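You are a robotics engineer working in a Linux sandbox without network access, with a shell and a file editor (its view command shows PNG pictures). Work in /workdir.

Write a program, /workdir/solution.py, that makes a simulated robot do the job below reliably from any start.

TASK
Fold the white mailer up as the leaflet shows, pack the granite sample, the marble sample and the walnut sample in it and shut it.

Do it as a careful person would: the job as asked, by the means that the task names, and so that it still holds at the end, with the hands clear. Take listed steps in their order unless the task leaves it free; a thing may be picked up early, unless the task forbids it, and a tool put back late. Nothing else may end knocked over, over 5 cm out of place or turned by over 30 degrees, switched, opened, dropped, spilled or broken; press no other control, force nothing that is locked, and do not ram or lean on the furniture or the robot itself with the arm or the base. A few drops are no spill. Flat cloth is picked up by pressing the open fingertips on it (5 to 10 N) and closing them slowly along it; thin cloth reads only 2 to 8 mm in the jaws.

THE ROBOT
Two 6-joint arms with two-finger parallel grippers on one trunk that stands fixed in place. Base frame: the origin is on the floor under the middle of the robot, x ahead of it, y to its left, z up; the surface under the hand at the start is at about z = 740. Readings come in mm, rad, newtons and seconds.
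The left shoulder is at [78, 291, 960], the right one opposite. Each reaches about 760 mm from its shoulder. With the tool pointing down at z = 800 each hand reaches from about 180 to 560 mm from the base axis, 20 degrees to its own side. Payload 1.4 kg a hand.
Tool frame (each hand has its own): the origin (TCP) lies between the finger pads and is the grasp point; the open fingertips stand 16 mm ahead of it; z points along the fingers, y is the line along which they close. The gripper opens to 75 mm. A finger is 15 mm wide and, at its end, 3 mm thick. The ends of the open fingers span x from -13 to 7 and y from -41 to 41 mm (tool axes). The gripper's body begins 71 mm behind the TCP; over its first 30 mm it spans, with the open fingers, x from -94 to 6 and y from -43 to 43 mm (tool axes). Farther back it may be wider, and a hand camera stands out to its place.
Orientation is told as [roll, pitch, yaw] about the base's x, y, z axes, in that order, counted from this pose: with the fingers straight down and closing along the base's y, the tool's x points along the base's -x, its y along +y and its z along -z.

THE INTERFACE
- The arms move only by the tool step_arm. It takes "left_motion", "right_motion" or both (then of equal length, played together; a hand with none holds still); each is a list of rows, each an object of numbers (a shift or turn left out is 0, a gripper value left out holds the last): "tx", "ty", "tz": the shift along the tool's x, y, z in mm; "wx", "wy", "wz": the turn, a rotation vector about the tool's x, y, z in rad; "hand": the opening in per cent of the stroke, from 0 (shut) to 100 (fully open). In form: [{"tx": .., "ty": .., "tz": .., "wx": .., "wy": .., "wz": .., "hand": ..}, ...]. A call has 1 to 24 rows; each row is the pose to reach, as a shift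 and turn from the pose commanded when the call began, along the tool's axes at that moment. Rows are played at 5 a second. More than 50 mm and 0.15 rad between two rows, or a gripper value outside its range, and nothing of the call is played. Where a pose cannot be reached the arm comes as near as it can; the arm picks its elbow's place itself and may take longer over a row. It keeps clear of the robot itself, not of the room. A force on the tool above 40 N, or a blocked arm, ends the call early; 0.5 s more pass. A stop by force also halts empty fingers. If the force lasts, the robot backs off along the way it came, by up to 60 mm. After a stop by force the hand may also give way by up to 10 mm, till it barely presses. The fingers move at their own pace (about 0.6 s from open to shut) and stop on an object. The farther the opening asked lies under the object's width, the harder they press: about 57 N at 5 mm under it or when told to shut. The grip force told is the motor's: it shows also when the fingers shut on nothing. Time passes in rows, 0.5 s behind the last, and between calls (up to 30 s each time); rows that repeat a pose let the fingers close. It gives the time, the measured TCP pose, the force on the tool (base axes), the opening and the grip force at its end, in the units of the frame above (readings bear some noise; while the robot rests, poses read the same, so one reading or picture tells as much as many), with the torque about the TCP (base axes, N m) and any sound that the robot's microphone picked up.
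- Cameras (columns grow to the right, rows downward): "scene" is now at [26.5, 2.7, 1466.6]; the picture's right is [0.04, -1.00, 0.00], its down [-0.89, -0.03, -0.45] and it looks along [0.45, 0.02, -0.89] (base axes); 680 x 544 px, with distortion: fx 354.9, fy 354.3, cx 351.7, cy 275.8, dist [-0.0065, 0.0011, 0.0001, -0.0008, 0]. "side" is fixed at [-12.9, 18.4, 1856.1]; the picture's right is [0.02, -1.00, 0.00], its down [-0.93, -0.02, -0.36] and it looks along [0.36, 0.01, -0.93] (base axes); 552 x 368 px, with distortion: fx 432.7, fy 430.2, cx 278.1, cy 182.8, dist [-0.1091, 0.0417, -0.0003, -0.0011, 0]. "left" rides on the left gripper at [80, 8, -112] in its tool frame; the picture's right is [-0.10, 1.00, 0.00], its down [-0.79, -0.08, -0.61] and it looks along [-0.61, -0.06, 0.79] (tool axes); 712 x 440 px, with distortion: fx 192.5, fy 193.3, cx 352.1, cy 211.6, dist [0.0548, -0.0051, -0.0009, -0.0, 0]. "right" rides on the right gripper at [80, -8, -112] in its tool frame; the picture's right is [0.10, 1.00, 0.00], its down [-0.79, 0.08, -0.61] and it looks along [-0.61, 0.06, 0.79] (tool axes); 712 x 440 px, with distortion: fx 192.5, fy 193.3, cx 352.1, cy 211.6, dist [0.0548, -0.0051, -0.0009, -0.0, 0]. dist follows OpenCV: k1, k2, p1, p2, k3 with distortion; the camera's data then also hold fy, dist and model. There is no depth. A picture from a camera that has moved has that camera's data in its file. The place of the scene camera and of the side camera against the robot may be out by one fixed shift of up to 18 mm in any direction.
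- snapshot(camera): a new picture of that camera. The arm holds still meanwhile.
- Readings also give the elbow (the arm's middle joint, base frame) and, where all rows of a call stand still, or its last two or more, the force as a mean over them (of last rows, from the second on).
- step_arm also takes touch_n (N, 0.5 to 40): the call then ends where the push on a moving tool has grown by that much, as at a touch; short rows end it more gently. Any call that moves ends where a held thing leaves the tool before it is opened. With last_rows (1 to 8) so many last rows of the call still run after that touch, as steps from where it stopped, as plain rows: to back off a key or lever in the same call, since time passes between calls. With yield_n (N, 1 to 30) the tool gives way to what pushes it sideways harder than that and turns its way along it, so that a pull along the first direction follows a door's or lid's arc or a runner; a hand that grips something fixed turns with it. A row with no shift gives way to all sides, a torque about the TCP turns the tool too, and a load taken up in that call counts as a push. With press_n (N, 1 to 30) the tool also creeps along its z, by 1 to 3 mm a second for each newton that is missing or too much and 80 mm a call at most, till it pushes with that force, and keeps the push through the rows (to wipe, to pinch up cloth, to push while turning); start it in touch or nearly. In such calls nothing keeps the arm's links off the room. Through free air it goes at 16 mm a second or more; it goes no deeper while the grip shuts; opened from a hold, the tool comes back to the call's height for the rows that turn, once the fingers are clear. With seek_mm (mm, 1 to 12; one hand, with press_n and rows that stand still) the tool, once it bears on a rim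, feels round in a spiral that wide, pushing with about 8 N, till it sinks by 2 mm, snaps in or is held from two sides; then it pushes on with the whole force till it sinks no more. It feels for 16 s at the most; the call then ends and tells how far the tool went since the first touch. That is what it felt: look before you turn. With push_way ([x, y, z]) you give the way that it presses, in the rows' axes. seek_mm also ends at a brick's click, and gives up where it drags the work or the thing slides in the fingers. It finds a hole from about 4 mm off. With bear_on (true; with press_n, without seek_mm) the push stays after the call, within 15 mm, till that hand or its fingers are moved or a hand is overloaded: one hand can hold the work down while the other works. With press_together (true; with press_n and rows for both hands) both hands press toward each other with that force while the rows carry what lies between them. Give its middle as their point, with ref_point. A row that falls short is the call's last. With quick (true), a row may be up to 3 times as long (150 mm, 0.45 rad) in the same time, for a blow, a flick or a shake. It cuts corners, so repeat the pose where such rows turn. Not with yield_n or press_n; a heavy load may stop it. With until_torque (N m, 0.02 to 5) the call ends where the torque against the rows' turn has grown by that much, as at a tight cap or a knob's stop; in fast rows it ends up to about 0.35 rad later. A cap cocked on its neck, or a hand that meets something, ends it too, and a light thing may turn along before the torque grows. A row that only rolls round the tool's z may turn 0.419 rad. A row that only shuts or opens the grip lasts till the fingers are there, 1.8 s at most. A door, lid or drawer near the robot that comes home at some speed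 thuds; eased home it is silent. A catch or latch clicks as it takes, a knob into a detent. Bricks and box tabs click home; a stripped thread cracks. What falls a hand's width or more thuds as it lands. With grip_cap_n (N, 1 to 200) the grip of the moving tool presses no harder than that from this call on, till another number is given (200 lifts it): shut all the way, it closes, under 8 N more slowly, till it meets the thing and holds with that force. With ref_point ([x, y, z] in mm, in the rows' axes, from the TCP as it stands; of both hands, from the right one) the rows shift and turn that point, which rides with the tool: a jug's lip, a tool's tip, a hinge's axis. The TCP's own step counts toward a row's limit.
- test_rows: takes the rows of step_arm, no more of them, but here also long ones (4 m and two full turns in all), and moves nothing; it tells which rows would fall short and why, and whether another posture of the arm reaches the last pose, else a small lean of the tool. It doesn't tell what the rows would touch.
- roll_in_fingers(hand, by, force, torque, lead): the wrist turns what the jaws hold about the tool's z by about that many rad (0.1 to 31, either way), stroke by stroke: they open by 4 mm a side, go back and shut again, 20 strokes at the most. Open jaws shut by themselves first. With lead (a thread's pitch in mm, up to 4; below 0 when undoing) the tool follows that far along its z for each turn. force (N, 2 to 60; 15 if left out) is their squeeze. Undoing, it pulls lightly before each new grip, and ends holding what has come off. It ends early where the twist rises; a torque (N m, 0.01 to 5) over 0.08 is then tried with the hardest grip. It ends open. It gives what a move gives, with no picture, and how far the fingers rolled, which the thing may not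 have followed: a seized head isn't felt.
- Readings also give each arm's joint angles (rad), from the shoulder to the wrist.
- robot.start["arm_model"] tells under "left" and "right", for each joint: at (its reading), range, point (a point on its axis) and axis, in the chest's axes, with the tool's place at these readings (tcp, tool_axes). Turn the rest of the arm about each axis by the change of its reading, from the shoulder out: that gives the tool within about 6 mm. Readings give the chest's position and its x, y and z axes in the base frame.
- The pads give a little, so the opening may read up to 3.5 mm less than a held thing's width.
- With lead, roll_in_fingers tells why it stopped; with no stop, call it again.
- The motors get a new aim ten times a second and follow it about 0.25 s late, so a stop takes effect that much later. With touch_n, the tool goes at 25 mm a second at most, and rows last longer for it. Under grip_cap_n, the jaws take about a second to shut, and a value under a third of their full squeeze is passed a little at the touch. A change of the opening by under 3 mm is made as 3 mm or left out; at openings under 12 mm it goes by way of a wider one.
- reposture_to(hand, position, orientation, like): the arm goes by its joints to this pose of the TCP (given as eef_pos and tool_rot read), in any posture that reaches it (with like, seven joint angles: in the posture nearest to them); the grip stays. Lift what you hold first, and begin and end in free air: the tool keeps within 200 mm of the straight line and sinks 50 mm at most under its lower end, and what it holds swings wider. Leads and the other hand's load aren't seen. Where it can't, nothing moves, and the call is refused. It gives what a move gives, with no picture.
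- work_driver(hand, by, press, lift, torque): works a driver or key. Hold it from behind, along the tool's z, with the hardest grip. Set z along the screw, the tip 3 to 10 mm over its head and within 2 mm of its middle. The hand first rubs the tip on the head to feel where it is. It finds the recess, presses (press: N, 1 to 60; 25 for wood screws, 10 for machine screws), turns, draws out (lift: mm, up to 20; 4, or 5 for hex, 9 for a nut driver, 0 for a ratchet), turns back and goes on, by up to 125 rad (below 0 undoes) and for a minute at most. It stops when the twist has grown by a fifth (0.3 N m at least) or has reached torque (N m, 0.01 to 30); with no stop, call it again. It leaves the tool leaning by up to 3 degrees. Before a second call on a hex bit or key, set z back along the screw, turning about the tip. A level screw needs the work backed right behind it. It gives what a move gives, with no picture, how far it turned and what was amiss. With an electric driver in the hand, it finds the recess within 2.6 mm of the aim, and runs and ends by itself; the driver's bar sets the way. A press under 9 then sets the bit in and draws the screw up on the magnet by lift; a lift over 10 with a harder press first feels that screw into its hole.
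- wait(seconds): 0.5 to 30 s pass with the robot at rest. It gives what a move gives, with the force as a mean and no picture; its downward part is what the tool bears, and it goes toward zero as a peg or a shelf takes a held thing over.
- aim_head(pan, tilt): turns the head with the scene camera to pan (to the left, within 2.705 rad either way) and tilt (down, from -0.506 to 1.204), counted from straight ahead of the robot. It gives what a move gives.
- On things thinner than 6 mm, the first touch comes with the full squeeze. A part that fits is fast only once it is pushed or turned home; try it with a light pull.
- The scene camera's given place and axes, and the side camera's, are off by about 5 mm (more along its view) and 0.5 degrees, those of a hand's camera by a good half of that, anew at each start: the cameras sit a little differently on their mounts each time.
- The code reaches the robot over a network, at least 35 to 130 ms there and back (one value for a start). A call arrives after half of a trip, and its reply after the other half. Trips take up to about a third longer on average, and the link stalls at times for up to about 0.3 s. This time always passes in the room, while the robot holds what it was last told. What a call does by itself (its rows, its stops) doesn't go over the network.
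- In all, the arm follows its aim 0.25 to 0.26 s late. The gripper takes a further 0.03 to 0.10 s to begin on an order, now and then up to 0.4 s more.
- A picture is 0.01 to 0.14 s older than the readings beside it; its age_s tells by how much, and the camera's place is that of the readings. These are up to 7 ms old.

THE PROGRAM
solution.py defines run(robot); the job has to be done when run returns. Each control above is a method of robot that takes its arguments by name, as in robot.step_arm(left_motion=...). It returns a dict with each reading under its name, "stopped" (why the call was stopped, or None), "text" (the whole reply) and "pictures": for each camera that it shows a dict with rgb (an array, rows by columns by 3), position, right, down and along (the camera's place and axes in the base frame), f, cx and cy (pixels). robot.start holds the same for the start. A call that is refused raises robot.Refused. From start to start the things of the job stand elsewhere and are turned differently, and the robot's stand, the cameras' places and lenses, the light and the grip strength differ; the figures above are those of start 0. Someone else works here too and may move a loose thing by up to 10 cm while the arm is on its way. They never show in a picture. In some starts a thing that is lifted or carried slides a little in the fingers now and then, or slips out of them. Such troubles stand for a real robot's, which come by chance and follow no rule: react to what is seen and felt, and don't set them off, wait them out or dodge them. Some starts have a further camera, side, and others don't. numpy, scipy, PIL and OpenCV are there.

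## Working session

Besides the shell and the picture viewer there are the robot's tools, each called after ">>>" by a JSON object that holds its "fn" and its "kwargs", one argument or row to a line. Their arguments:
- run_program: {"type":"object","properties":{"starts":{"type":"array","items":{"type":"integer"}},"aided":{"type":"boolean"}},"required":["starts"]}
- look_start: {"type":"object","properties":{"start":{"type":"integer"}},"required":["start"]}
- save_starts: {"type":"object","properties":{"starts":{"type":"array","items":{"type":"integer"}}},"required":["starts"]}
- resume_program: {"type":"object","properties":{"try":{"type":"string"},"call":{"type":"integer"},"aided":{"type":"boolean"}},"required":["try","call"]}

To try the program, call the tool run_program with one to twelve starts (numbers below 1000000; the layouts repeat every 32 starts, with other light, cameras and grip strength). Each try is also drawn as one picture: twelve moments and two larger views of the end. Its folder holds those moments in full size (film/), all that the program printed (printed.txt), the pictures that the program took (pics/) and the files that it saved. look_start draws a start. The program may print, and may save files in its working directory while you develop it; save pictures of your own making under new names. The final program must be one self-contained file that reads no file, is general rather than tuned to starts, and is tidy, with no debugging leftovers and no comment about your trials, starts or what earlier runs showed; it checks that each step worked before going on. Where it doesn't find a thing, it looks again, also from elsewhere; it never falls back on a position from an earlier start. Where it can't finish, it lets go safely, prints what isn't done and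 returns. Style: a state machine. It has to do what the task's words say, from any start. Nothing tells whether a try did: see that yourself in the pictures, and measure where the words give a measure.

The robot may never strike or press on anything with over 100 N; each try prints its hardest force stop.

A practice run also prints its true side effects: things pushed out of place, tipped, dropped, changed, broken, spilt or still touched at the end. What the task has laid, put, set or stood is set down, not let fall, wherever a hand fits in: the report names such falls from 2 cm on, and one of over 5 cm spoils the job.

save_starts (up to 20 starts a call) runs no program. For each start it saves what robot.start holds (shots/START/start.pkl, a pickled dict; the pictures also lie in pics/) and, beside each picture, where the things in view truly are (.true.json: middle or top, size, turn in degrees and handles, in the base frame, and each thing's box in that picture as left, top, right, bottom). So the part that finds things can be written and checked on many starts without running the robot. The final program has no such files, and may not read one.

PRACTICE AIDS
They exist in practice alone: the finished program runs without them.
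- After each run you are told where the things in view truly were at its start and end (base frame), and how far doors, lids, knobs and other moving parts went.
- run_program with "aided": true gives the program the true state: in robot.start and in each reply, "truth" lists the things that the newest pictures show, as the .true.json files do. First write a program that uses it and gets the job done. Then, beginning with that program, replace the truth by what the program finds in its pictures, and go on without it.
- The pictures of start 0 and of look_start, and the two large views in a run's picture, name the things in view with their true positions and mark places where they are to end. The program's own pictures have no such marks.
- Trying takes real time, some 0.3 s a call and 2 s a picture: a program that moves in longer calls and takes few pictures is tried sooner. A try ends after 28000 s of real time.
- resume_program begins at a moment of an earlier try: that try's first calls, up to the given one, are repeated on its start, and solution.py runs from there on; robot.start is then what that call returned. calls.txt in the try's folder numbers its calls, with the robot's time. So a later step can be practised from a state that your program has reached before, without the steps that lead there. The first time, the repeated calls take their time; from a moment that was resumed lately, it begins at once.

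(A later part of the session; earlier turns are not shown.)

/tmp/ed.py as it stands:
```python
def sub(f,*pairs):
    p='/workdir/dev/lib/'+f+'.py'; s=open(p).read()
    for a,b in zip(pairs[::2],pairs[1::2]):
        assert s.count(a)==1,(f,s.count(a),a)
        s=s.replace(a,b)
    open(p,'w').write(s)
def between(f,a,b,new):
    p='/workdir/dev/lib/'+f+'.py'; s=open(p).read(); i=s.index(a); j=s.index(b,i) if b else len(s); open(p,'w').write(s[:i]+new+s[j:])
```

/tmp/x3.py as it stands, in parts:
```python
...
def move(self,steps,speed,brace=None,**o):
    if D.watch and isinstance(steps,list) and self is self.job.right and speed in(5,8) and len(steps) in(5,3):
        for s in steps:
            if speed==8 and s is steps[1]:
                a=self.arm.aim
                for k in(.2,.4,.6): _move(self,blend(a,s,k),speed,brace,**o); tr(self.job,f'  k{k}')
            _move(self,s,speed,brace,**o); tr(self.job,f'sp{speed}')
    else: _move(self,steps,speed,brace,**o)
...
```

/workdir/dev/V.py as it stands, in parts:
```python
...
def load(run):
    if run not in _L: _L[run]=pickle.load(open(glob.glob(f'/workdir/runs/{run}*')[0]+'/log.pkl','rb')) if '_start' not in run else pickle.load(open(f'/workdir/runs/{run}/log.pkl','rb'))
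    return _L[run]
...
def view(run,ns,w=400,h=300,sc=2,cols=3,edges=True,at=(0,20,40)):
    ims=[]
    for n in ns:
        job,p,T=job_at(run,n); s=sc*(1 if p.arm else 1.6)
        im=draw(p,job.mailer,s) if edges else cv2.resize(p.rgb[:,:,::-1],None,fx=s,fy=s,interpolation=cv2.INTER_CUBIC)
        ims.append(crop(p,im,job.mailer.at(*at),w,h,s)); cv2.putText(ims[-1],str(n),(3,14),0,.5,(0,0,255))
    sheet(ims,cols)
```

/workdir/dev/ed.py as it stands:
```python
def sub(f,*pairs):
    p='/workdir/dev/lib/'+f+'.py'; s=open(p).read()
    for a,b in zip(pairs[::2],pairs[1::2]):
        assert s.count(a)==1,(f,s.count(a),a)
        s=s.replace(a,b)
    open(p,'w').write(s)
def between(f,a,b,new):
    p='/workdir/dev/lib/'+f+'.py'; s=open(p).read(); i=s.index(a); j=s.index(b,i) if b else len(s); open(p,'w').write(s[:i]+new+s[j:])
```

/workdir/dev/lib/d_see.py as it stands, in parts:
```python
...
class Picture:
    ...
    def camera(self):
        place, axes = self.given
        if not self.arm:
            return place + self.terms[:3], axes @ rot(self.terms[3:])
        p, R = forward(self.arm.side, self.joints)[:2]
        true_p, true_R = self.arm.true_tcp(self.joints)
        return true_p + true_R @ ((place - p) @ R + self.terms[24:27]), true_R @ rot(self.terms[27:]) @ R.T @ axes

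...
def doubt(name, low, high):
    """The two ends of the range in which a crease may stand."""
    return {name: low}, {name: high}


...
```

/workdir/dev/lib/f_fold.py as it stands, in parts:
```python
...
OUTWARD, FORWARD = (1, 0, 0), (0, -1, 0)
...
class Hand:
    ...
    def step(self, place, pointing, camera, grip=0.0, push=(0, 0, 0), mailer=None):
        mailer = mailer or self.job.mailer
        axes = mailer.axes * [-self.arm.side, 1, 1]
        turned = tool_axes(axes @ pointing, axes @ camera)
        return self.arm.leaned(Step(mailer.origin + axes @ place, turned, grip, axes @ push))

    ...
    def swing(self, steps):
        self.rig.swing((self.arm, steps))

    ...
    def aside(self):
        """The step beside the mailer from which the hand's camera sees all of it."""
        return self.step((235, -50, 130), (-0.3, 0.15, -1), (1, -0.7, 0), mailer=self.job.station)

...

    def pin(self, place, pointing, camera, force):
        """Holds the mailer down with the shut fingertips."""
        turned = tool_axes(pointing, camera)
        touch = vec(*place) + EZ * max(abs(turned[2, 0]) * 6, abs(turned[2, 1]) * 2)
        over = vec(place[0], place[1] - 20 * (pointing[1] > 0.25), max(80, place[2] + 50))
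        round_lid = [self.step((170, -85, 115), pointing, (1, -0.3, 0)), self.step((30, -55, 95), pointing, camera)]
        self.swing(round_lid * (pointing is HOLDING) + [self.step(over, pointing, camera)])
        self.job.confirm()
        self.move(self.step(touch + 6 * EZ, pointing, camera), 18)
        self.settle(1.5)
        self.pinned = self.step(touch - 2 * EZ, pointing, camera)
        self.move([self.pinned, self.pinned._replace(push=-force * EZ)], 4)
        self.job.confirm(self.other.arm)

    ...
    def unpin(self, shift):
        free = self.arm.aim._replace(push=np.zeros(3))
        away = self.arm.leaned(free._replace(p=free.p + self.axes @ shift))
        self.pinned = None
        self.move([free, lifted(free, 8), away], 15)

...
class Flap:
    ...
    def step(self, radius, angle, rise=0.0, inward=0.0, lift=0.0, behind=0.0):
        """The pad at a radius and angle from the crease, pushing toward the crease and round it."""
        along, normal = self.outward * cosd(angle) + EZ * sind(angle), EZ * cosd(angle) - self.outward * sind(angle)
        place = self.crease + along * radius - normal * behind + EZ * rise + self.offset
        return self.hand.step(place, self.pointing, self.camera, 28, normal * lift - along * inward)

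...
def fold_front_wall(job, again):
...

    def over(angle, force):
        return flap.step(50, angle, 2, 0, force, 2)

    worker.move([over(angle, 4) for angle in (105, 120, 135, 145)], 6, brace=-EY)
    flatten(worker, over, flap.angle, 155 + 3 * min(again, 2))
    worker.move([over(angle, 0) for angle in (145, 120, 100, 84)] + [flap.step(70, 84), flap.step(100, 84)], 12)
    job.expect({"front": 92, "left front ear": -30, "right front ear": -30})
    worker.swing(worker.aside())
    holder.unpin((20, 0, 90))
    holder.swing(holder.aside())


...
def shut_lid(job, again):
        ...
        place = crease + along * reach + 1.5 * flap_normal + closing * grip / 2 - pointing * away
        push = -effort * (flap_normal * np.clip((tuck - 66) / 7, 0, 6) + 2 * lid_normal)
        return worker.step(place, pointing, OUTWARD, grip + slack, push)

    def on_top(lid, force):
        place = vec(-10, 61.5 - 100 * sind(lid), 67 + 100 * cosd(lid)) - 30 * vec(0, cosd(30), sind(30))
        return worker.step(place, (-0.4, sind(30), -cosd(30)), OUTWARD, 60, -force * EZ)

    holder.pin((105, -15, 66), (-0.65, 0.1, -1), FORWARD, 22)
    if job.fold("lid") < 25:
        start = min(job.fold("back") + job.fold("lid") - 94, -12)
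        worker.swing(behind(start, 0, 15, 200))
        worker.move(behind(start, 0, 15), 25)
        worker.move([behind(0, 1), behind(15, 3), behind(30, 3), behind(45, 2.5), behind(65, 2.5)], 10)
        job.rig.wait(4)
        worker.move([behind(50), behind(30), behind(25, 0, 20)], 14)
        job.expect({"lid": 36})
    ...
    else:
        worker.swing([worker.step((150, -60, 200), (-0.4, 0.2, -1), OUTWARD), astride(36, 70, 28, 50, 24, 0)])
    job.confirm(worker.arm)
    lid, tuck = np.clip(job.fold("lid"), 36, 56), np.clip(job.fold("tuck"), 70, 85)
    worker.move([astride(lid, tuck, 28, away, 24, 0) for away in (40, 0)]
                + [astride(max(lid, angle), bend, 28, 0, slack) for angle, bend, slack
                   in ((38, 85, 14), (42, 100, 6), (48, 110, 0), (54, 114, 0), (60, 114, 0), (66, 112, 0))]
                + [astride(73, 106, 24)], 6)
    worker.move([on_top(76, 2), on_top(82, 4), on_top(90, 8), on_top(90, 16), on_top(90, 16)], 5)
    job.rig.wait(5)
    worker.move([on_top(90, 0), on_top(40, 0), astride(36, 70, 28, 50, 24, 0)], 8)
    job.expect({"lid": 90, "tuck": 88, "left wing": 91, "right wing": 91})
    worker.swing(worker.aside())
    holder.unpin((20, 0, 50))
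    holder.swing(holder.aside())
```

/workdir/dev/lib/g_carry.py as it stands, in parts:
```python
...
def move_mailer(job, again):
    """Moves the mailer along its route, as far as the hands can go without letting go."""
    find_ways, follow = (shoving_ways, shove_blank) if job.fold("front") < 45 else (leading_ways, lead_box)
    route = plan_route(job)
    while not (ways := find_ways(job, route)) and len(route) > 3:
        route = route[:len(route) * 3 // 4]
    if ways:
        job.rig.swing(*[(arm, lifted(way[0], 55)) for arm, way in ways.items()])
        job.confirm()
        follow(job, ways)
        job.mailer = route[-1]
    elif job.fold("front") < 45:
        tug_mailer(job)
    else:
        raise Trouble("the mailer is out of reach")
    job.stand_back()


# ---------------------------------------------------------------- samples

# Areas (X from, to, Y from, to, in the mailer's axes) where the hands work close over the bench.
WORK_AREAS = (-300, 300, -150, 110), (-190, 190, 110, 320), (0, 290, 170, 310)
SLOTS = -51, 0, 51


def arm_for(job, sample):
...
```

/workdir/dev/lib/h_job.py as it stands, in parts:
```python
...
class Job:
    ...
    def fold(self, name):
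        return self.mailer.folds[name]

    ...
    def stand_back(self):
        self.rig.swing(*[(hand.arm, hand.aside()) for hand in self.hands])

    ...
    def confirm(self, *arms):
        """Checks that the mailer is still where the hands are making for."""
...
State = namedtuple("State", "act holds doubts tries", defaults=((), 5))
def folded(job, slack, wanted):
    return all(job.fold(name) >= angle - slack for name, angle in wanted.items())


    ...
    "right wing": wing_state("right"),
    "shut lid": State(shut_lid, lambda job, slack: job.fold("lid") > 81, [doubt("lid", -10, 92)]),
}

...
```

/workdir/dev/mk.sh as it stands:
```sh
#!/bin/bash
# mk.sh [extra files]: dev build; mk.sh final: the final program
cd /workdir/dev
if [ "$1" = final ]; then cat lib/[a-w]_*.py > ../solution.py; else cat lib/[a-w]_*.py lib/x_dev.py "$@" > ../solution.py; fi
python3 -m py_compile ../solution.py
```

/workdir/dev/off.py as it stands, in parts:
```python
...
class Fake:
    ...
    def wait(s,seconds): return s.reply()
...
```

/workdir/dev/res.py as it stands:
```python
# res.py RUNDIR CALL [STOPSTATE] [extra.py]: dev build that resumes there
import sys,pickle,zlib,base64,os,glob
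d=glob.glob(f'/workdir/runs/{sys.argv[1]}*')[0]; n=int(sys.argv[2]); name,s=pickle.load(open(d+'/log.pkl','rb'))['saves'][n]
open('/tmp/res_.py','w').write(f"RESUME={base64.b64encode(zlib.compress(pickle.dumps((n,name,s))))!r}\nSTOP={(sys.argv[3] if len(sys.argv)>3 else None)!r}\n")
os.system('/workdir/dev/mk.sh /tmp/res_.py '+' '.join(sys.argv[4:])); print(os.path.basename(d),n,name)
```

View /workdir/view/a.png

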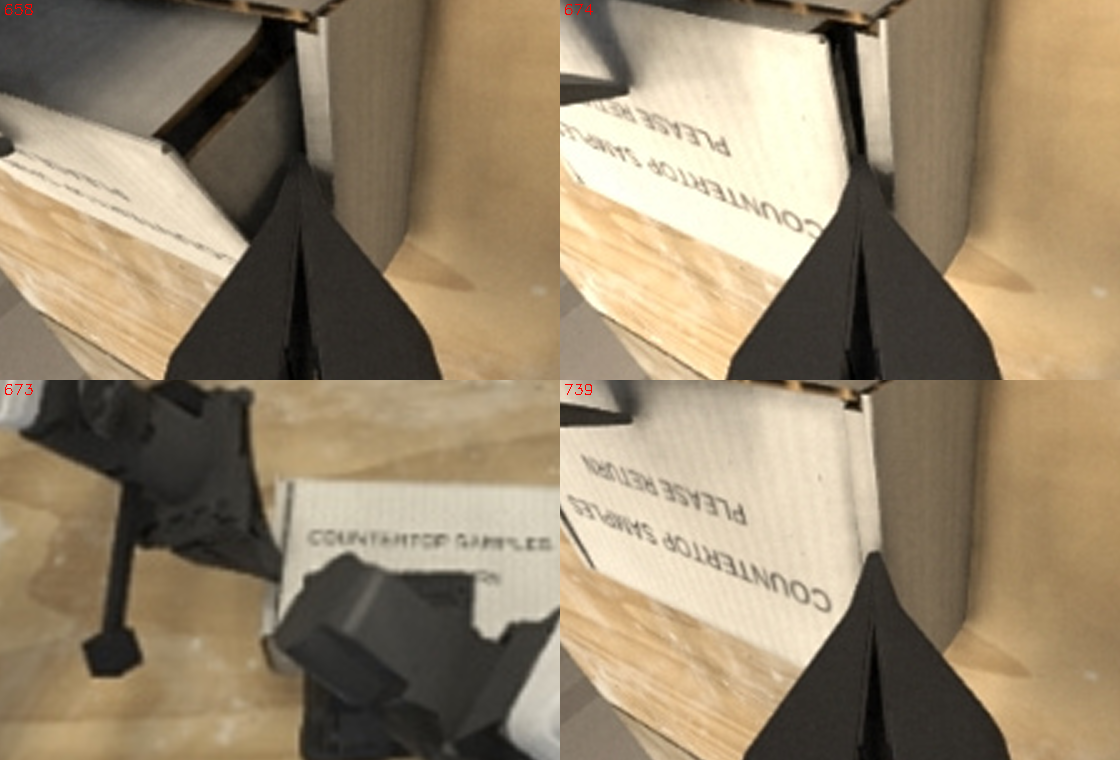

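```bash
cd /workdir/dev
cat > /tmp/e.py <<'E'
exec(open('/workdir/dev/ed.py').read())
sub('f_fold','''    def pin(self, place, pointing, camera, force):
        """Holds the mailer down with the shut fingertips."""''','''    def pin(self, place, pointing, camera, force, narrow=False):
        """Holds the mailer down with the shut fingertips; a narrow place is first sighted by this hand's camera."""''',
'''        self.job.confirm()
        self.move(self.step(touch + 6''','''        self.job.confirm(*[self.arm] * narrow)
        self.move(self.step(touch + 6''',
'''holder.pin((105, -15, 66), (-0.65, 0.1, -1), FORWARD, 22)''','''holder.pin((105, -15, 66), (-0.65, 0.1, -1), FORWARD, 22, narrow=True)''',
'''    worker.move([on_top(76, 2), on_top(82, 4), on_top(90, 8), on_top(90, 16), on_top(90, 16)], 5)
''','''    worker.move([on_top(76, 2), on_top(80, 3)], 5)
    holder.unpin((25, 0, 40))
    worker.move([on_top(83, 4), on_top(90, 8), on_top(90, 16), on_top(90, 16)], 5)
''',
'''    worker.swing(worker.aside())
    holder.unpin((20, 0, 50))
    holder.swing(holder.aside())''','''    job.stand_back()


def press_lid(job, again):
    """Presses a lid home that stands ajar with its tuck flap in."""
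    hand = job.hands[1 - again % 2]
    hand.pin((0, -40, 66), (-0.3, 0.2, -1), OUTWARD, 16)
    job.rig.wait(3)
    hand.unpin((0, 0, 60))
    hand.swing(hand.aside())''')
sub('h_job','''job.fold("lid") > 81, [doubt("lid", -10, 92)]),
''','''job.fold("lid") > 78, [doubt("lid", -10, 92)]),
    "press lid": State(press_lid, lambda job, slack: folded(job, slack, {"lid": 88}), [doubt("lid", 30, 92)]),
''')
E
python3 /tmp/e.py; grep -n "narrow\|press_lid" lib/*.py; python3 res.py 078_start32 637
```

```text
lib/f_fold.py:55:    def pin(self, place, pointing, camera, force, narrow=False):
lib/f_fold.py:56:        """Holds the mailer down with the shut fingertips; a narrow place is first sighted by this hand's camera."""
lib/f_fold.py:62:        self.job.confirm(*[self.arm] * narrow)
lib/f_fold.py:579:    holder.pin((105, -15, 66), (-0.65, 0.1, -1), FORWARD, 22, narrow=True)
lib/f_fold.py:606:def press_lid(job, again):
lib/h_job.py:244:    "press lid": State(press_lid, lambda job, slack: folded(job, slack, {"lid": 88}), [doubt("lid", 30, 92)]),
078_start32 637 shut lid
```

>>> {"fn": "resume_program", "kwargs": {
  "try": "078_start32",
  "call": 637,
  "aided": true
}}

```text
start 32: the program ran to its end; ended at 1205 s after 28 calls; force stops 0; side effects: none; picture: runs/084_start32/film.png
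truly, at the start (base frame, mm): white mailer middle [340.0, -38.0, 741.0], turned -83.0 degrees; granite sample middle [283.0, 331.0, 749.0], turned -8.0 degrees; white mailer inside top [344.0, -37.0, 743.0], turned -83.0 degrees; marble sample middle [475.0, 270.0, 749.0], turned -80.0 degrees; walnut sample middle [514.0, -388.0, 749.0], turned 160.0 degrees; white mailer left inner wall middle [313.0, 170.0, 741.0], turned to 0.0 degrees (shut 90.0, open 0.0); white mailer left wall top middle [318.0, 136.0, 741.0], turned to 0.0 degrees (shut 90.0, open 0.0); white mailer left back ear middle [414.0, 105.0, 741.0], turned to 0.0 degrees (shut 90.0, open 0.0); white mailer left outer wall middle [322.0, 101.0, 741.0], turned to 0.0 degrees (shut 90.0, open 0.0); white mailer left lid wing middle [509.0, 105.0, 741.0], turned to 0.0 degrees (shut 90.0, open 0.0); white mailer left front ear middle [232.0, 82.0, 741.0], turned to -0.0 degrees (shut 90.0, open 0.0); white mailer back wall middle [432.0, -26.0, 741.0], turned to -0.0 degrees (shut 90.0, open 0.0); white mailer right inner wall middle [366.0, -245.0, 741.0], turned to 0.0 degrees (shut 90.0, open 0.0); white mailer lid middle [523.0, -14.0, 741.0], turned to -0.0 degrees (shut 90.0, open 0.0); white mailer right wall top middle [362.0, -211.0, 741.0], turned to 0.0 degrees (shut 90.0, open 0.0); white mailer right front ear middle [266.0, -180.0, 741.0], turned to -0.0 degrees (shut 90.0, open 0.0)
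truly, at the end (base frame, mm): white mailer middle [373.0, -11.0, 741.0], turned -92.0 degrees; granite sample middle [373.0, 35.0, 752.0], turned -90.0 degrees; white mailer inside top [377.0, -11.0, 743.0], turned -92.0 degrees; marble sample middle [381.0, -17.0, 752.0], turned -92.0 degrees; walnut sample middle [378.0, -63.0, 752.0], turned 90.0 degrees; white mailer right wall top middle [370.0, -116.0, 805.0], turned to 87.3 degrees (shut 90.0, open 0.0); white mailer left wall top middle [376.0, 94.0, 804.0], turned to 92.9 degrees (shut 90.0, open 0.0); white mailer right outer wall middle [369.0, -120.0, 773.0], turned to 89.6 degrees (shut 90.0, open 0.0); white mailer left outer wall middle [376.0, 97.0, 773.0], turned to 89.6 degrees (shut 90.0, open 0.0); white mailer right inner wall middle [370.0, -113.0, 774.0], turned to 92.1 degrees (shut 90.0, open 0.0); white mailer right lid wing middle [371.0, -107.0, 779.0], turned to 93.4 degrees (shut 90.0, open 0.0); white mailer left inner wall middle [376.0, 90.0, 773.0], turned to 86.4 degrees (shut 90.0, open 0.0); white mailer left lid wing middle [377.0, 84.0, 779.0], turned to 94.5 degrees (shut 90.0, open 0.0); white mailer lid middle [374.0, -11.0, 802.0], turned to 91.5 degrees (shut 90.0, open 0.0); white mailer back wall middle [434.0, -13.0, 773.0], turned to 90.7 degrees (shut 90.0, open 0.0); white mailer tuck flap middle [314.0, -9.0, 772.0], turned to 88.1 degrees (shut 90.0, open 0.0)
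truly, parts that move: white mailer left inner wall turns from 90 (shut) to 0 (open) degrees: 0 at the start, 0 to 93.8 on the way, 86.4 at the end; white mailer left wall top turns from 90 (shut) to 0 (open) degrees: 0 at the start, 0 to 94 on the way, 92.9 at the end; white mailer left back ear turns from 90 (shut) to 0 (open) degrees: 0 at the start, 0 to 0 on the way, 0 at the end; white mailer left outer wall turns from 90 (shut) to 0 (open) degrees: 0 at the start, 0 to 90.4 on the way, 89.6 at the end; white mailer left lid wing turns from 90 (shut) to 0 (open) degrees: 0 at the start, 0 to 94.6 on the way, 94.5 at the end; white mailer left front ear turns from 90 (shut) to 0 (open) degrees: -0 at the start, -0 to 90 on the way, 89.6 at the end; white mailer back wall turns from 90 (shut) to 0 (open) degrees: -0 at the start, -0 to 91.2 on the way, 90.7 at the end; white mailer right inner wall turns from 90 (shut) to 0 (open) degrees: 0 at the start, 0 to 92.1 on the way, 92.1 at the end
end None {'find samples': 1, 'clear bench': 2}
```

```bash
cd /workdir; cat runs/084_start32/log.txt | cut -c1-220; cd dev; python3 -c "
exec(open('V.py').read())
L=load('084_start32'); ns=[e['n'] for e in L['pics'] if e['cam']=='left']; print(ns)
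view('084_start32',ns[:4],w=480,h=320,sc=2.2,cols=2,edges=True,at=(-100,-15,66))
"
```

```text
[637] >>> shut lid  t=0 real=0
[640]    track 2 share 0.92 moved 3.6 [374.6 -11.9 -91.8]
[665]    = [377.3 -11.8 -91.8]/[373. -11. -92.] front=89/90 back=92/91 lid=89/92 tuck=87/88 lw=91/94 li=90/86 rw=91/93 
[665] FINISHED t=1204 real=77
[640, 664]
```

View /workdir/view/a.png

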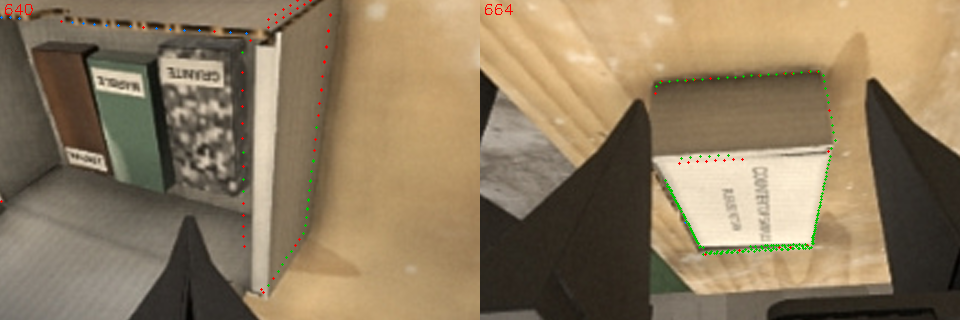

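```bash
cd /workdir/dev; ./mk.sh; tail -3 ../solution.py | cut -c1-100
```

```text
    except (Trouble,robot.Refused) as t: say('END',t)
    except Exception: say(traceback.format_exc())
    SAVES[D.n]=name,state_of(job); save(); say('FINISHED' if not name else 'STOPPED at '+name,f't={D
```

>>> {"fn": "run_program", "kwargs": {
  "starts": [42,51,35,64,65,69,71,75,77,81],
  "aided": true
}}

```text
start 42: the program ran to its end; ended at 1270 s after 694 calls; force stops 0; side effects: none; picture: runs/085_start42/film.png
truly, at the start (base frame, mm): white mailer middle [283.0, 25.0, 741.0], turned -80.0 degrees; granite sample middle [222.0, 404.0, 749.0], turned -110.0 degrees; white mailer inside top [287.0, 26.0, 743.0], turned -80.0 degrees; marble sample middle [409.0, 321.0, 749.0], turned -87.0 degrees; walnut sample middle [479.0, -182.0, 749.0], turned -68.0 degrees; white mailer right outer wall middle [307.0, -113.0, 741.0], turned to 0.0 degrees (shut 90.0, open 0.0); white mailer right front ear middle [216.0, -121.0, 741.0], turned to -0.0 degrees (shut 90.0, open 0.0); white mailer left inner wall middle [248.0, 231.0, 741.0], turned to 0.0 degrees (shut 90.0, open 0.0); white mailer right wall top middle [313.0, -147.0, 741.0], turned to 0.0 degrees (shut 90.0, open 0.0); white mailer front wall middle [192.0, 9.0, 741.0], turned to 0.0 degrees (shut 90.0, open 0.0); white mailer left wall top middle [254.0, 197.0, 741.0], turned to 0.0 degrees (shut 90.0, open 0.0); white mailer right back ear middle [396.0, -90.0, 741.0], turned to 0.0 degrees (shut 90.0, open 0.0); white mailer right inner wall middle [319.0, -181.0, 741.0], turned to 0.0 degrees (shut 90.0, open 0.0); white mailer back wall middle [375.0, 41.0, 741.0], turned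 to -0.0 degrees (shut 90.0, open 0.0); white mailer left outer wall middle [260.0, 163.0, 741.0], turned to 0.0 degrees (shut 90.0, open 0.0); white mailer left back ear middle [351.0, 171.0, 741.0], turned to 0.0 degrees (shut 90.0, open 0.0)
truly, at the end (base frame, mm): white mailer middle [404.0, -11.0, 741.0], turned -84.0 degrees; granite sample middle [398.0, 38.0, 752.0], turned -86.0 degrees; white mailer inside top [408.0, -10.0, 743.0], turned -84.0 degrees; marble sample middle [406.0, -10.0, 752.0], turned -88.0 degrees; walnut sample middle [411.0, -62.0, 752.0], turned -84.0 degrees; white mailer left wall top middle [394.0, 94.0, 804.0], turned to 94.1 degrees (shut 90.0, open 0.0); white mailer right wall top middle [415.0, -115.0, 804.0], turned to 92.7 degrees (shut 90.0, open 0.0); white mailer left outer wall middle [393.0, 97.0, 773.0], turned to 89.6 degrees (shut 90.0, open 0.0); white mailer right outer wall middle [416.0, -119.0, 773.0], turned to 89.6 degrees (shut 90.0, open 0.0); white mailer left back ear middle [427.0, 97.0, 771.0], turned to 89.6 degrees (shut 90.0, open 0.0); white mailer left inner wall middle [394.0, 90.0, 773.0], turned to 85.2 degrees (shut 90.0, open 0.0); white mailer right inner wall middle [415.0, -112.0, 773.0], turned to 86.6 degrees (shut 90.0, open 0.0); white mailer left lid wing middle [395.0, 83.0, 779.0], turned to 96.0 degrees (shut 90.0, open 0.0); white mailer right lid wing middle [415.0, -104.0, 779.0], turned to 96.7 degrees (shut 90.0, open 0.0); white mailer left front ear middle [360.0, 90.0, 772.0], turned to 89.5 degrees (shut 90.0, open 0.0); white mailer right back ear middle [449.0, -112.0, 771.0], turned to 89.6 degrees (shut 90.0, open 0.0)
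truly, parts that move: white mailer right outer wall turns from 90 (shut) to 0 (open) degrees: 0 at the start, 0 to 90.5 on the way, 89.6 at the end; white mailer right front ear turns from 90 (shut) to 0 (open) degrees: -0 at the start, -74.8 to 158.2 on the way, 89.5 at the end; white mailer left inner wall turns from 90 (shut) to 0 (open) degrees: 0 at the start, 0 to 110 on the way, 85.2 at the end; white mailer right wall top turns from 90 (shut) to 0 (open) degrees: 0 at the start, 0 to 99.1 on the way, 92.7 at the end; white mailer front wall turns from 90 (shut) to 0 (open) degrees: 0 at the start, 0 to 159.9 on the way, 89.7 at the end; white mailer left wall top turns from 90 (shut) to 0 (open) degrees: 0 at the start, 0 to 97.8 on the way, 94.1 at the end; white mailer right back ear turns from 90 (shut) to 0 (open) degrees: 0 at the start, -48.6 to 159 on the way, 89.6 at the end; white mailer right inner wall turns from 90 (shut) to 0 (open) degrees: 0 at the start, -0.1 to 110.2 on the way, 86.6 at the end
left ears: a move ended early: stopped in row 6 (left hand): the arm was blocked; the commanded pose is now the measured one
end None {'left ears': 1, 'pack granite': 1, 'shut lid': 1}

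start 51: the program ran to its end; ended at 1186 s after 613 calls; force stops 0; side effects: none; picture: runs/085_start51/film.png
truly, at the start (base frame, mm): white mailer middle [343.0, 57.0, 741.0], turned -143.0 degrees; granite sample middle [216.0, 379.0, 749.0], turned -100.0 degrees; white mailer inside top [346.0, 54.0, 743.0], turned -143.0 degrees; marble sample middle [444.0, 483.0, 749.0], turned 45.0 degrees; walnut sample middle [451.0, -370.0, 749.0], turned 14.0 degrees; white mailer right outer wall middle [231.0, -27.0, 741.0], turned to 0.0 degrees (shut 90.0, open 0.0); white mailer right back ear middle [293.0, -96.0, 741.0], turned to 0.0 degrees (shut 90.0, open 0.0); white mailer right wall top middle [204.0, -48.0, 741.0], turned to 0.0 degrees (shut 90.0, open 0.0); white mailer right inner wall middle [176.0, -68.0, 741.0], turned to 0.0 degrees (shut 90.0, open 0.0); white mailer back wall middle [399.0, -17.0, 741.0], turned to -0.0 degrees (shut 90.0, open 0.0); white mailer right front ear middle [182.0, 51.0, 741.0], turned to -0.0 degrees (shut 90.0, open 0.0); white mailer left front ear middle [394.0, 210.0, 741.0], turned to -0.0 degrees (shut 90.0, open 0.0); white mailer right lid wing middle [358.0, -163.0, 741.0], turned to 0.0 degrees (shut 90.0, open 0.0); white mailer front wall middle [288.0, 131.0, 741.0], turned to 0.0 degrees (shut 90.0, open 0.0); white mailer lid middle [454.0, -90.0, 741.0], turned to -0.0 degrees (shut 90.0, open 0.0); white mailer left outer wall middle [455.0, 141.0, 741.0], turned to 0.0 degrees (shut 90.0, open 0.0)
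truly, at the end (base frame, mm): white mailer middle [382.0, -14.0, 741.0], turned -91.0 degrees; white mailer inside top [386.0, -15.0, 743.0], turned -91.0 degrees; marble sample middle [386.0, -15.0, 752.0], turned 85.0 degrees; walnut sample middle [387.0, -68.0, 752.0], turned 88.0 degrees; white mailer right wall top middle [380.0, -120.0, 805.0], turned to 88.7 degrees (shut 90.0, open 0.0); white mailer left wall top middle [384.0, 91.0, 804.0], turned to 94.9 degrees (shut 90.0, open 0.0); white mailer left outer wall middle [384.0, 94.0, 773.0], turned to 89.6 degrees (shut 90.0, open 0.0); white mailer right outer wall middle [380.0, -123.0, 773.0], turned to 89.6 degrees (shut 90.0, open 0.0); white mailer right back ear middle [413.0, -120.0, 771.0], turned to 89.6 degrees (shut 90.0, open 0.0); white mailer left back ear middle [418.0, 90.0, 771.0], turned to 89.6 degrees (shut 90.0, open 0.0); white mailer left inner wall middle [384.0, 87.0, 773.0], turned to 85.5 degrees (shut 90.0, open 0.0); white mailer right inner wall middle [380.0, -116.0, 774.0], turned to 90.6 degrees (shut 90.0, open 0.0); white mailer left lid wing middle [384.0, 80.0, 779.0], turned to 95.8 degrees (shut 90.0, open 0.0); white mailer left front ear middle [350.0, 91.0, 772.0], turned to 89.5 degrees (shut 90.0, open 0.0); white mailer right front ear middle [346.0, -119.0, 772.0], turned to 89.5 degrees (shut 90.0, open 0.0); white mailer lid middle [382.0, -14.0, 802.0], turned to 91.2 degrees (shut 90.0, open 0.0)
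truly, parts that move: white mailer right outer wall turns from 90 (shut) to 0 (open) degrees: 0 at the start, 0 to 90.2 on the way, 89.6 at the end; white mailer right back ear turns from 90 (shut) to 0 (open) degrees: 0 at the start, -44.2 to 159.1 on the way, 89.6 at the end; white mailer right wall top turns from 90 (shut) to 0 (open) degrees: 0 at the start, 0 to 98.5 on the way, 88.7 at the end; white mailer right inner wall turns from 90 (shut) to 0 (open) degrees: 0 at the start, 0 to 109 on the way, 90.6 at the end; white mailer back wall turns from 90 (shut) to 0 (open) degrees: -0 at the start, -0 to 152.1 on the way, 91 at the end; white mailer right front ear turns from 90 (shut) to 0 (open) degrees: -0 at the start, -73.2 to 157.5 on the way, 89.5 at the end; white mailer left front ear turns from 90 (shut) to 0 (open) degrees: -0 at the start, -73.2 to 157.4 on the way, 89.5 at the end; white mailer right lid wing turns from 90 (shut) to 0 (open) degrees: 0 at the start, -34.5 to 161.3 on the way, 95.6 at the end
end None {'pack granite': 1}

start 35: the program ran to its end; ended at 1221 s after 666 calls; force stops 0; side effects: none; picture: runs/085_start35/film.png
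truly, at the start (base frame, mm): white mailer middle [355.0, -81.0, 741.0], turned -143.0 degrees; granite sample middle [499.0, 224.0, 749.0], turned -163.0 degrees; white mailer inside top [357.0, -84.0, 743.0], turned -143.0 degrees; marble sample middle [360.0, 250.0, 749.0], turned -23.0 degrees; walnut sample middle [249.0, -346.0, 749.0], turned -53.0 degrees; white mailer right outer wall middle [242.0, -165.0, 741.0], turned to 0.0 degrees (shut 90.0, open 0.0); white mailer left front ear middle [406.0, 72.0, 741.0], turned to -0.0 degrees (shut 90.0, open 0.0); white mailer front wall middle [299.0, -7.0, 741.0], turned to 0.0 degrees (shut 90.0, open 0.0); white mailer right back ear middle [303.0, -234.0, 741.0], turned to 0.0 degrees (shut 90.0, open 0.0); white mailer back wall middle [410.0, -156.0, 741.0], turned to -0.0 degrees (shut 90.0, open 0.0); white mailer right wall top middle [214.0, -185.0, 741.0], turned to 0.0 degrees (shut 90.0, open 0.0); white mailer right front ear middle [194.0, -86.0, 741.0], turned to -0.0 degrees (shut 90.0, open 0.0); white mailer right inner wall middle [187.0, -206.0, 741.0], turned to 0.0 degrees (shut 90.0, open 0.0); white mailer left outer wall middle [467.0, 3.0, 741.0], turned to 0.0 degrees (shut 90.0, open 0.0); white mailer right lid wing middle [369.0, -302.0, 741.0], turned to 0.0 degrees (shut 90.0, open 0.0); white mailer lid middle [465.0, -229.0, 741.0], turned to -0.0 degrees (shut 90.0, open 0.0)
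truly, at the end (base frame, mm): white mailer middle [378.0, -30.0, 741.0], turned -90.0 degrees; granite sample middle [378.0, 20.0, 752.0], turned -91.0 degrees; white mailer inside top [382.0, -30.0, 743.0], turned -90.0 degrees; marble sample middle [386.0, -30.0, 752.0], turned -90.0 degrees; walnut sample middle [381.0, -82.0, 752.0], turned -91.0 degrees; white mailer left wall top middle [378.0, 75.0, 804.0], turned to 91.5 degrees (shut 90.0, open 0.0); white mailer right wall top middle [379.0, -135.0, 805.0], turned to 86.0 degrees (shut 90.0, open 0.0); white mailer left outer wall middle [378.0, 78.0, 773.0], turned to 89.6 degrees (shut 90.0, open 0.0); white mailer right outer wall middle [379.0, -139.0, 773.0], turned to 89.6 degrees (shut 90.0, open 0.0); white mailer left back ear middle [412.0, 75.0, 771.0], turned to 89.6 degrees (shut 90.0, open 0.0); white mailer left inner wall middle [378.0, 71.0, 773.0], turned to 87.9 degrees (shut 90.0, open 0.0); white mailer right inner wall middle [379.0, -132.0, 774.0], turned to 93.4 degrees (shut 90.0, open 0.0); white mailer left lid wing middle [379.0, 65.0, 779.0], turned to 94.3 degrees (shut 90.0, open 0.0); white mailer right lid wing middle [379.0, -125.0, 779.0], turned to 94.6 degrees (shut 90.0, open 0.0); white mailer left front ear middle [344.0, 75.0, 772.0], turned to 89.6 degrees (shut 90.0, open 0.0); white mailer right front ear middle [344.0, -135.0, 772.0], turned to 89.5 degrees (shut 90.0, open 0.0)
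truly, parts that move: white mailer right outer wall turns from 90 (shut) to 0 (open) degrees: 0 at the start, 0 to 90.4 on the way, 89.6 at the end; white mailer left front ear turns from 90 (shut) to 0 (open) degrees: -0 at the start, -72.3 to 157.5 on the way, 89.6 at the end; white mailer front wall turns from 90 (shut) to 0 (open) degrees: 0 at the start, 0 to 159.2 on the way, 89.4 at the end; white mailer right back ear turns from 90 (shut) to 0 (open) degrees: 0 at the start, -47.2 to 156.3 on the way, 89.5 at the end; white mailer back wall turns from 90 (shut) to 0 (open) degrees: -0 at the start, -0 to 152.9 on the way, 90.7 at the end; white mailer right wall top turns from 90 (shut) to 0 (open) degrees: 0 at the start, 0 to 99 on the way, 86 at the end; white mailer right front ear turns from 90 (shut) to 0 (open) degrees: -0 at the start, -72.3 to 158.7 on the way, 89.5 at the end; white mailer right inner wall turns from 90 (shut) to 0 (open) degrees: 0 at the start, 0 to 109.7 on the way, 93.4 at the end
end None {'clear bench': 2, 'bring mailer': 1}

start 64: the program ran to its end; ended at 1176 s after 631 calls; force stops 0; side effects: none; picture: runs/085_start64/film.png
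truly, at the start (base frame, mm): white mailer middle [340.0, -38.0, 741.0], turned -83.0 degrees; granite sample middle [283.0, 331.0, 749.0], turned -8.0 degrees; white mailer inside top [344.0, -37.0, 743.0], turned -83.0 degrees; marble sample middle [475.0, 270.0, 749.0], turned -80.0 degrees; walnut sample middle [514.0, -388.0, 749.0], turned 160.0 degrees; white mailer left wall top middle [318.0, 136.0, 741.0], turned to 0.0 degrees (shut 90.0, open 0.0); white mailer left outer wall middle [322.0, 101.0, 741.0], turned to 0.0 degrees (shut 90.0, open 0.0); white mailer left inner wall middle [313.0, 170.0, 741.0], turned to 0.0 degrees (shut 90.0, open 0.0); white mailer front wall middle [248.0, -49.0, 741.0], turned to 0.0 degrees (shut 90.0, open 0.0); white mailer left front ear middle [232.0, 82.0, 741.0], turned to -0.0 degrees (shut 90.0, open 0.0); white mailer right outer wall middle [358.0, -176.0, 741.0], turned to 0.0 degrees (shut 90.0, open 0.0); white mailer right front ear middle [266.0, -180.0, 741.0], turned to -0.0 degrees (shut 90.0, open 0.0); white mailer left back ear middle [414.0, 105.0, 741.0], turned to 0.0 degrees (shut 90.0, open 0.0); white mailer right wall top middle [362.0, -211.0, 741.0], turned to 0.0 degrees (shut 90.0, open 0.0); white mailer back wall middle [432.0, -26.0, 741.0], turned to -0.0 degrees (shut 90.0, open 0.0); white mailer right back ear middle [448.0, -157.0, 741.0], turned to 0.0 degrees (shut 90.0, open 0.0)
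truly, at the end (base frame, mm): white mailer middle [370.0, -11.0, 741.0], turned -93.0 degrees; granite sample middle [375.0, 42.0, 752.0], turned -92.0 degrees; white mailer inside top [374.0, -11.0, 743.0], turned -93.0 degrees; walnut sample middle [372.0, -60.0, 752.0], turned 89.0 degrees; white mailer right wall top middle [365.0, -116.0, 805.0], turned to 89.2 degrees (shut 90.0, open 0.0); white mailer left wall top middle [375.0, 94.0, 804.0], turned to 91.9 degrees (shut 90.0, open 0.0); white mailer left outer wall middle [375.0, 98.0, 773.0], turned to 89.6 degrees (shut 90.0, open 0.0); white mailer right outer wall middle [365.0, -119.0, 773.0], turned to 89.6 degrees (shut 90.0, open 0.0); white mailer right inner wall middle [365.0, -112.0, 774.0], turned to 90.2 degrees (shut 90.0, open 0.0); white mailer left back ear middle [409.0, 93.0, 771.0], turned to 89.6 degrees (shut 90.0, open 0.0); white mailer left inner wall middle [375.0, 91.0, 773.0], turned to 87.4 degrees (shut 90.0, open 0.0); white mailer left lid wing middle [375.0, 84.0, 779.0], turned to 95.0 degrees (shut 90.0, open 0.0); white mailer left front ear middle [341.0, 96.0, 772.0], turned to 89.6 degrees (shut 90.0, open 0.0); white mailer right front ear middle [331.0, -114.0, 772.0], turned to 89.5 degrees (shut 90.0, open 0.0); white mailer lid middle [371.0, -11.0, 802.0], turned to 91.4 degrees (shut 90.0, open 0.0); white mailer back wall middle [431.0, -13.0, 773.0], turned to 90.8 degrees (shut 90.0, open 0.0)
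truly, parts that move: white mailer left wall top turns from 90 (shut) to 0 (open) degrees: 0 at the start, 0 to 98.4 on the way, 91.9 at the end; white mailer left outer wall turns from 90 (shut) to 0 (open) degrees: 0 at the start, -0.1 to 90.4 on the way, 89.6 at the end; white mailer left inner wall turns from 90 (shut) to 0 (open) degrees: 0 at the start, 0 to 109.9 on the way, 87.4 at the end; white mailer front wall turns from 90 (shut) to 0 (open) degrees: 0 at the start, 0 to 159.8 on the way, 89.3 at the end; white mailer left front ear turns from 90 (shut) to 0 (open) degrees: -0 at the start, -74.3 to 156.8 on the way, 89.6 at the end; white mailer right outer wall turns from 90 (shut) to 0 (open) degrees: 0 at the start, 0 to 90.4 on the way, 89.6 at the end; white mailer right front ear turns from 90 (shut) to 0 (open) degrees: -0 at the start, -74.3 to 161.8 on the way, 89.5 at the end; white mailer left back ear turns from 90 (shut) to 0 (open) degrees: 0 at the start, -50.4 to 159.5 on the way, 89.6 at the end
end None {'right ears': 1}

start 65: the program ran to its end; ended at 1166 s after 621 calls; force stops 0; side effects: none; picture: runs/085_start65/film.png
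truly, at the start (base frame, mm): white mailer middle [558.0, -57.0, 741.0], turned 111.0 degrees; granite sample middle [399.0, 372.0, 749.0], turned -17.0 degrees; white mailer inside top [554.0, -58.0, 743.0], turned 111.0 degrees; marble sample middle [542.0, 326.0, 749.0], turned 64.0 degrees; walnut sample middle [539.0, -361.0, 749.0], turned -106.0 degrees; white mailer tuck flap middle [303.0, -153.0, 741.0], turned to -0.0 degrees (shut 90.0, open 0.0); white mailer right lid wing middle [342.0, -10.0, 741.0], turned to 0.0 degrees (shut 90.0, open 0.0); white mailer lid middle [385.0, -122.0, 741.0], turned to 0.0 degrees (shut 90.0, open 0.0); white mailer right back ear middle [425.0, 34.0, 741.0], turned to 0.0 degrees (shut 90.0, open 0.0); white mailer right inner wall middle [484.0, 139.0, 741.0], turned to 0.0 degrees (shut 90.0, open 0.0); white mailer right wall top middle [496.0, 107.0, 741.0], turned to 0.0 degrees (shut 90.0, open 0.0); white mailer left lid wing middle [427.0, -235.0, 741.0], turned to 0.0 degrees (shut 90.0, open 0.0); white mailer back wall middle [470.0, -90.0, 741.0], turned to -0.0 degrees (shut 90.0, open 0.0); white mailer right outer wall middle [508.0, 74.0, 741.0], turned to 0.0 degrees (shut 90.0, open 0.0); white mailer left back ear middle [519.0, -213.0, 741.0], turned to 0.0 degrees (shut 90.0, open 0.0); white mailer right front ear middle [597.0, 99.0, 741.0], turned to -0.0 degrees (shut 90.0, open 0.0)
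truly, at the end (base frame, mm): white mailer middle [378.0, -11.0, 741.0], turned -91.0 degrees; granite sample middle [379.0, 44.0, 752.0], turned -93.0 degrees; white mailer inside top [382.0, -11.0, 743.0], turned -91.0 degrees; marble sample middle [382.0, -7.0, 752.0], turned 90.0 degrees; walnut sample middle [379.0, -61.0, 752.0], turned -90.0 degrees; white mailer right wall top middle [377.0, -116.0, 805.0], turned to 88.0 degrees (shut 90.0, open 0.0); white mailer left wall top middle [379.0, 94.0, 804.0], turned to 94.9 degrees (shut 90.0, open 0.0); white mailer right outer wall middle [377.0, -119.0, 773.0], turned to 89.6 degrees (shut 90.0, open 0.0); white mailer left outer wall middle [379.0, 98.0, 773.0], turned to 89.6 degrees (shut 90.0, open 0.0); white mailer right back ear middle [410.0, -116.0, 771.0], turned to 89.6 degrees (shut 90.0, open 0.0); white mailer right inner wall middle [377.0, -112.0, 774.0], turned to 91.3 degrees (shut 90.0, open 0.0); white mailer left back ear middle [412.0, 94.0, 771.0], turned to 89.6 degrees (shut 90.0, open 0.0); white mailer left inner wall middle [379.0, 91.0, 773.0], turned to 85.5 degrees (shut 90.0, open 0.0); white mailer right lid wing middle [377.0, -106.0, 779.0], turned to 94.1 degrees (shut 90.0, open 0.0); white mailer left lid wing middle [379.0, 84.0, 779.0], turned to 95.6 degrees (shut 90.0, open 0.0); white mailer right front ear middle [342.0, -116.0, 772.0], turned to 89.5 degrees (shut 90.0, open 0.0)
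truly, parts that move: white mailer tuck flap turns from 90 (shut) to 0 (open) degrees: -0 at the start, -0.1 to 126.8 on the way, 88.5 at the end; white mailer right lid wing turns from 90 (shut) to 0 (open) degrees: 0 at the start, -33.9 to 159.1 on the way, 94.1 at the end; white mailer lid turns from 90 (shut) to 0 (open) degrees: 0 at the start, -21.6 to 91.1 on the way, 91.1 at the end; white mailer right back ear turns from 90 (shut) to 0 (open) degrees: 0 at the start, -46.6 to 157.9 on the way, 89.6 at the end; white mailer right inner wall turns from 90 (shut) to 0 (open) degrees: 0 at the start, 0 to 107.7 on the way, 91.3 at the end; white mailer right wall top turns from 90 (shut) to 0 (open) degrees: 0 at the start, 0 to 98.9 on the way, 88 at the end; white mailer left lid wing turns from 90 (shut) to 0 (open) degrees: 0 at the start, 0 to 162 on the way, 95.6 at the end; white mailer back wall turns from 90 (shut) to 0 (open) degrees: -0 at the start, -0 to 152.7 on the way, 91.1 at the end
end None {'bring mailer': 2}

start 69: the program ran to its end; ended at 1257 s after 680 calls; force stops 0; side effects: none; picture: runs/085_start69/film.png
truly, at the start (base frame, mm): white mailer middle [419.0, -163.0, 741.0], turned -22.0 degrees; granite sample middle [514.0, 308.0, 749.0], turned -160.0 degrees; white mailer inside top [420.0, -160.0, 743.0], turned -22.0 degrees; marble sample middle [412.0, 296.0, 749.0], turned 75.0 degrees; walnut sample middle [399.0, -427.0, 749.0], turned -93.0 degrees; white mailer front wall middle [384.0, -249.0, 741.0], turned to 0.0 degrees (shut 90.0, open 0.0); white mailer left front ear middle [261.0, -198.0, 741.0], turned to -0.0 degrees (shut 90.0, open 0.0); white mailer left lid wing middle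 [377.0, 54.0, 741.0], turned to 0.0 degrees (shut 90.0, open 0.0); white mailer left outer wall middle [289.0, -111.0, 741.0], turned to 0.0 degrees (shut 90.0, open 0.0); white mailer left back ear middle [330.0, -28.0, 741.0], turned to 0.0 degrees (shut 90.0, open 0.0); white mailer left wall top middle [257.0, -97.0, 741.0], turned to 0.0 degrees (shut 90.0, open 0.0); white mailer left inner wall middle [225.0, -85.0, 741.0], turned to 0.0 degrees (shut 90.0, open 0.0); white mailer back wall middle [454.0, -77.0, 741.0], turned to -0.0 degrees (shut 90.0, open 0.0); white mailer lid middle [488.0, 8.0, 741.0], turned to -0.0 degrees (shut 90.0, open 0.0); white mailer right front ear middle [507.0, -298.0, 741.0], turned to -0.0 degrees (shut 90.0, open 0.0); white mailer tuck flap middle [521.0, 89.0, 741.0], turned to -0.0 degrees (shut 90.0, open 0.0)
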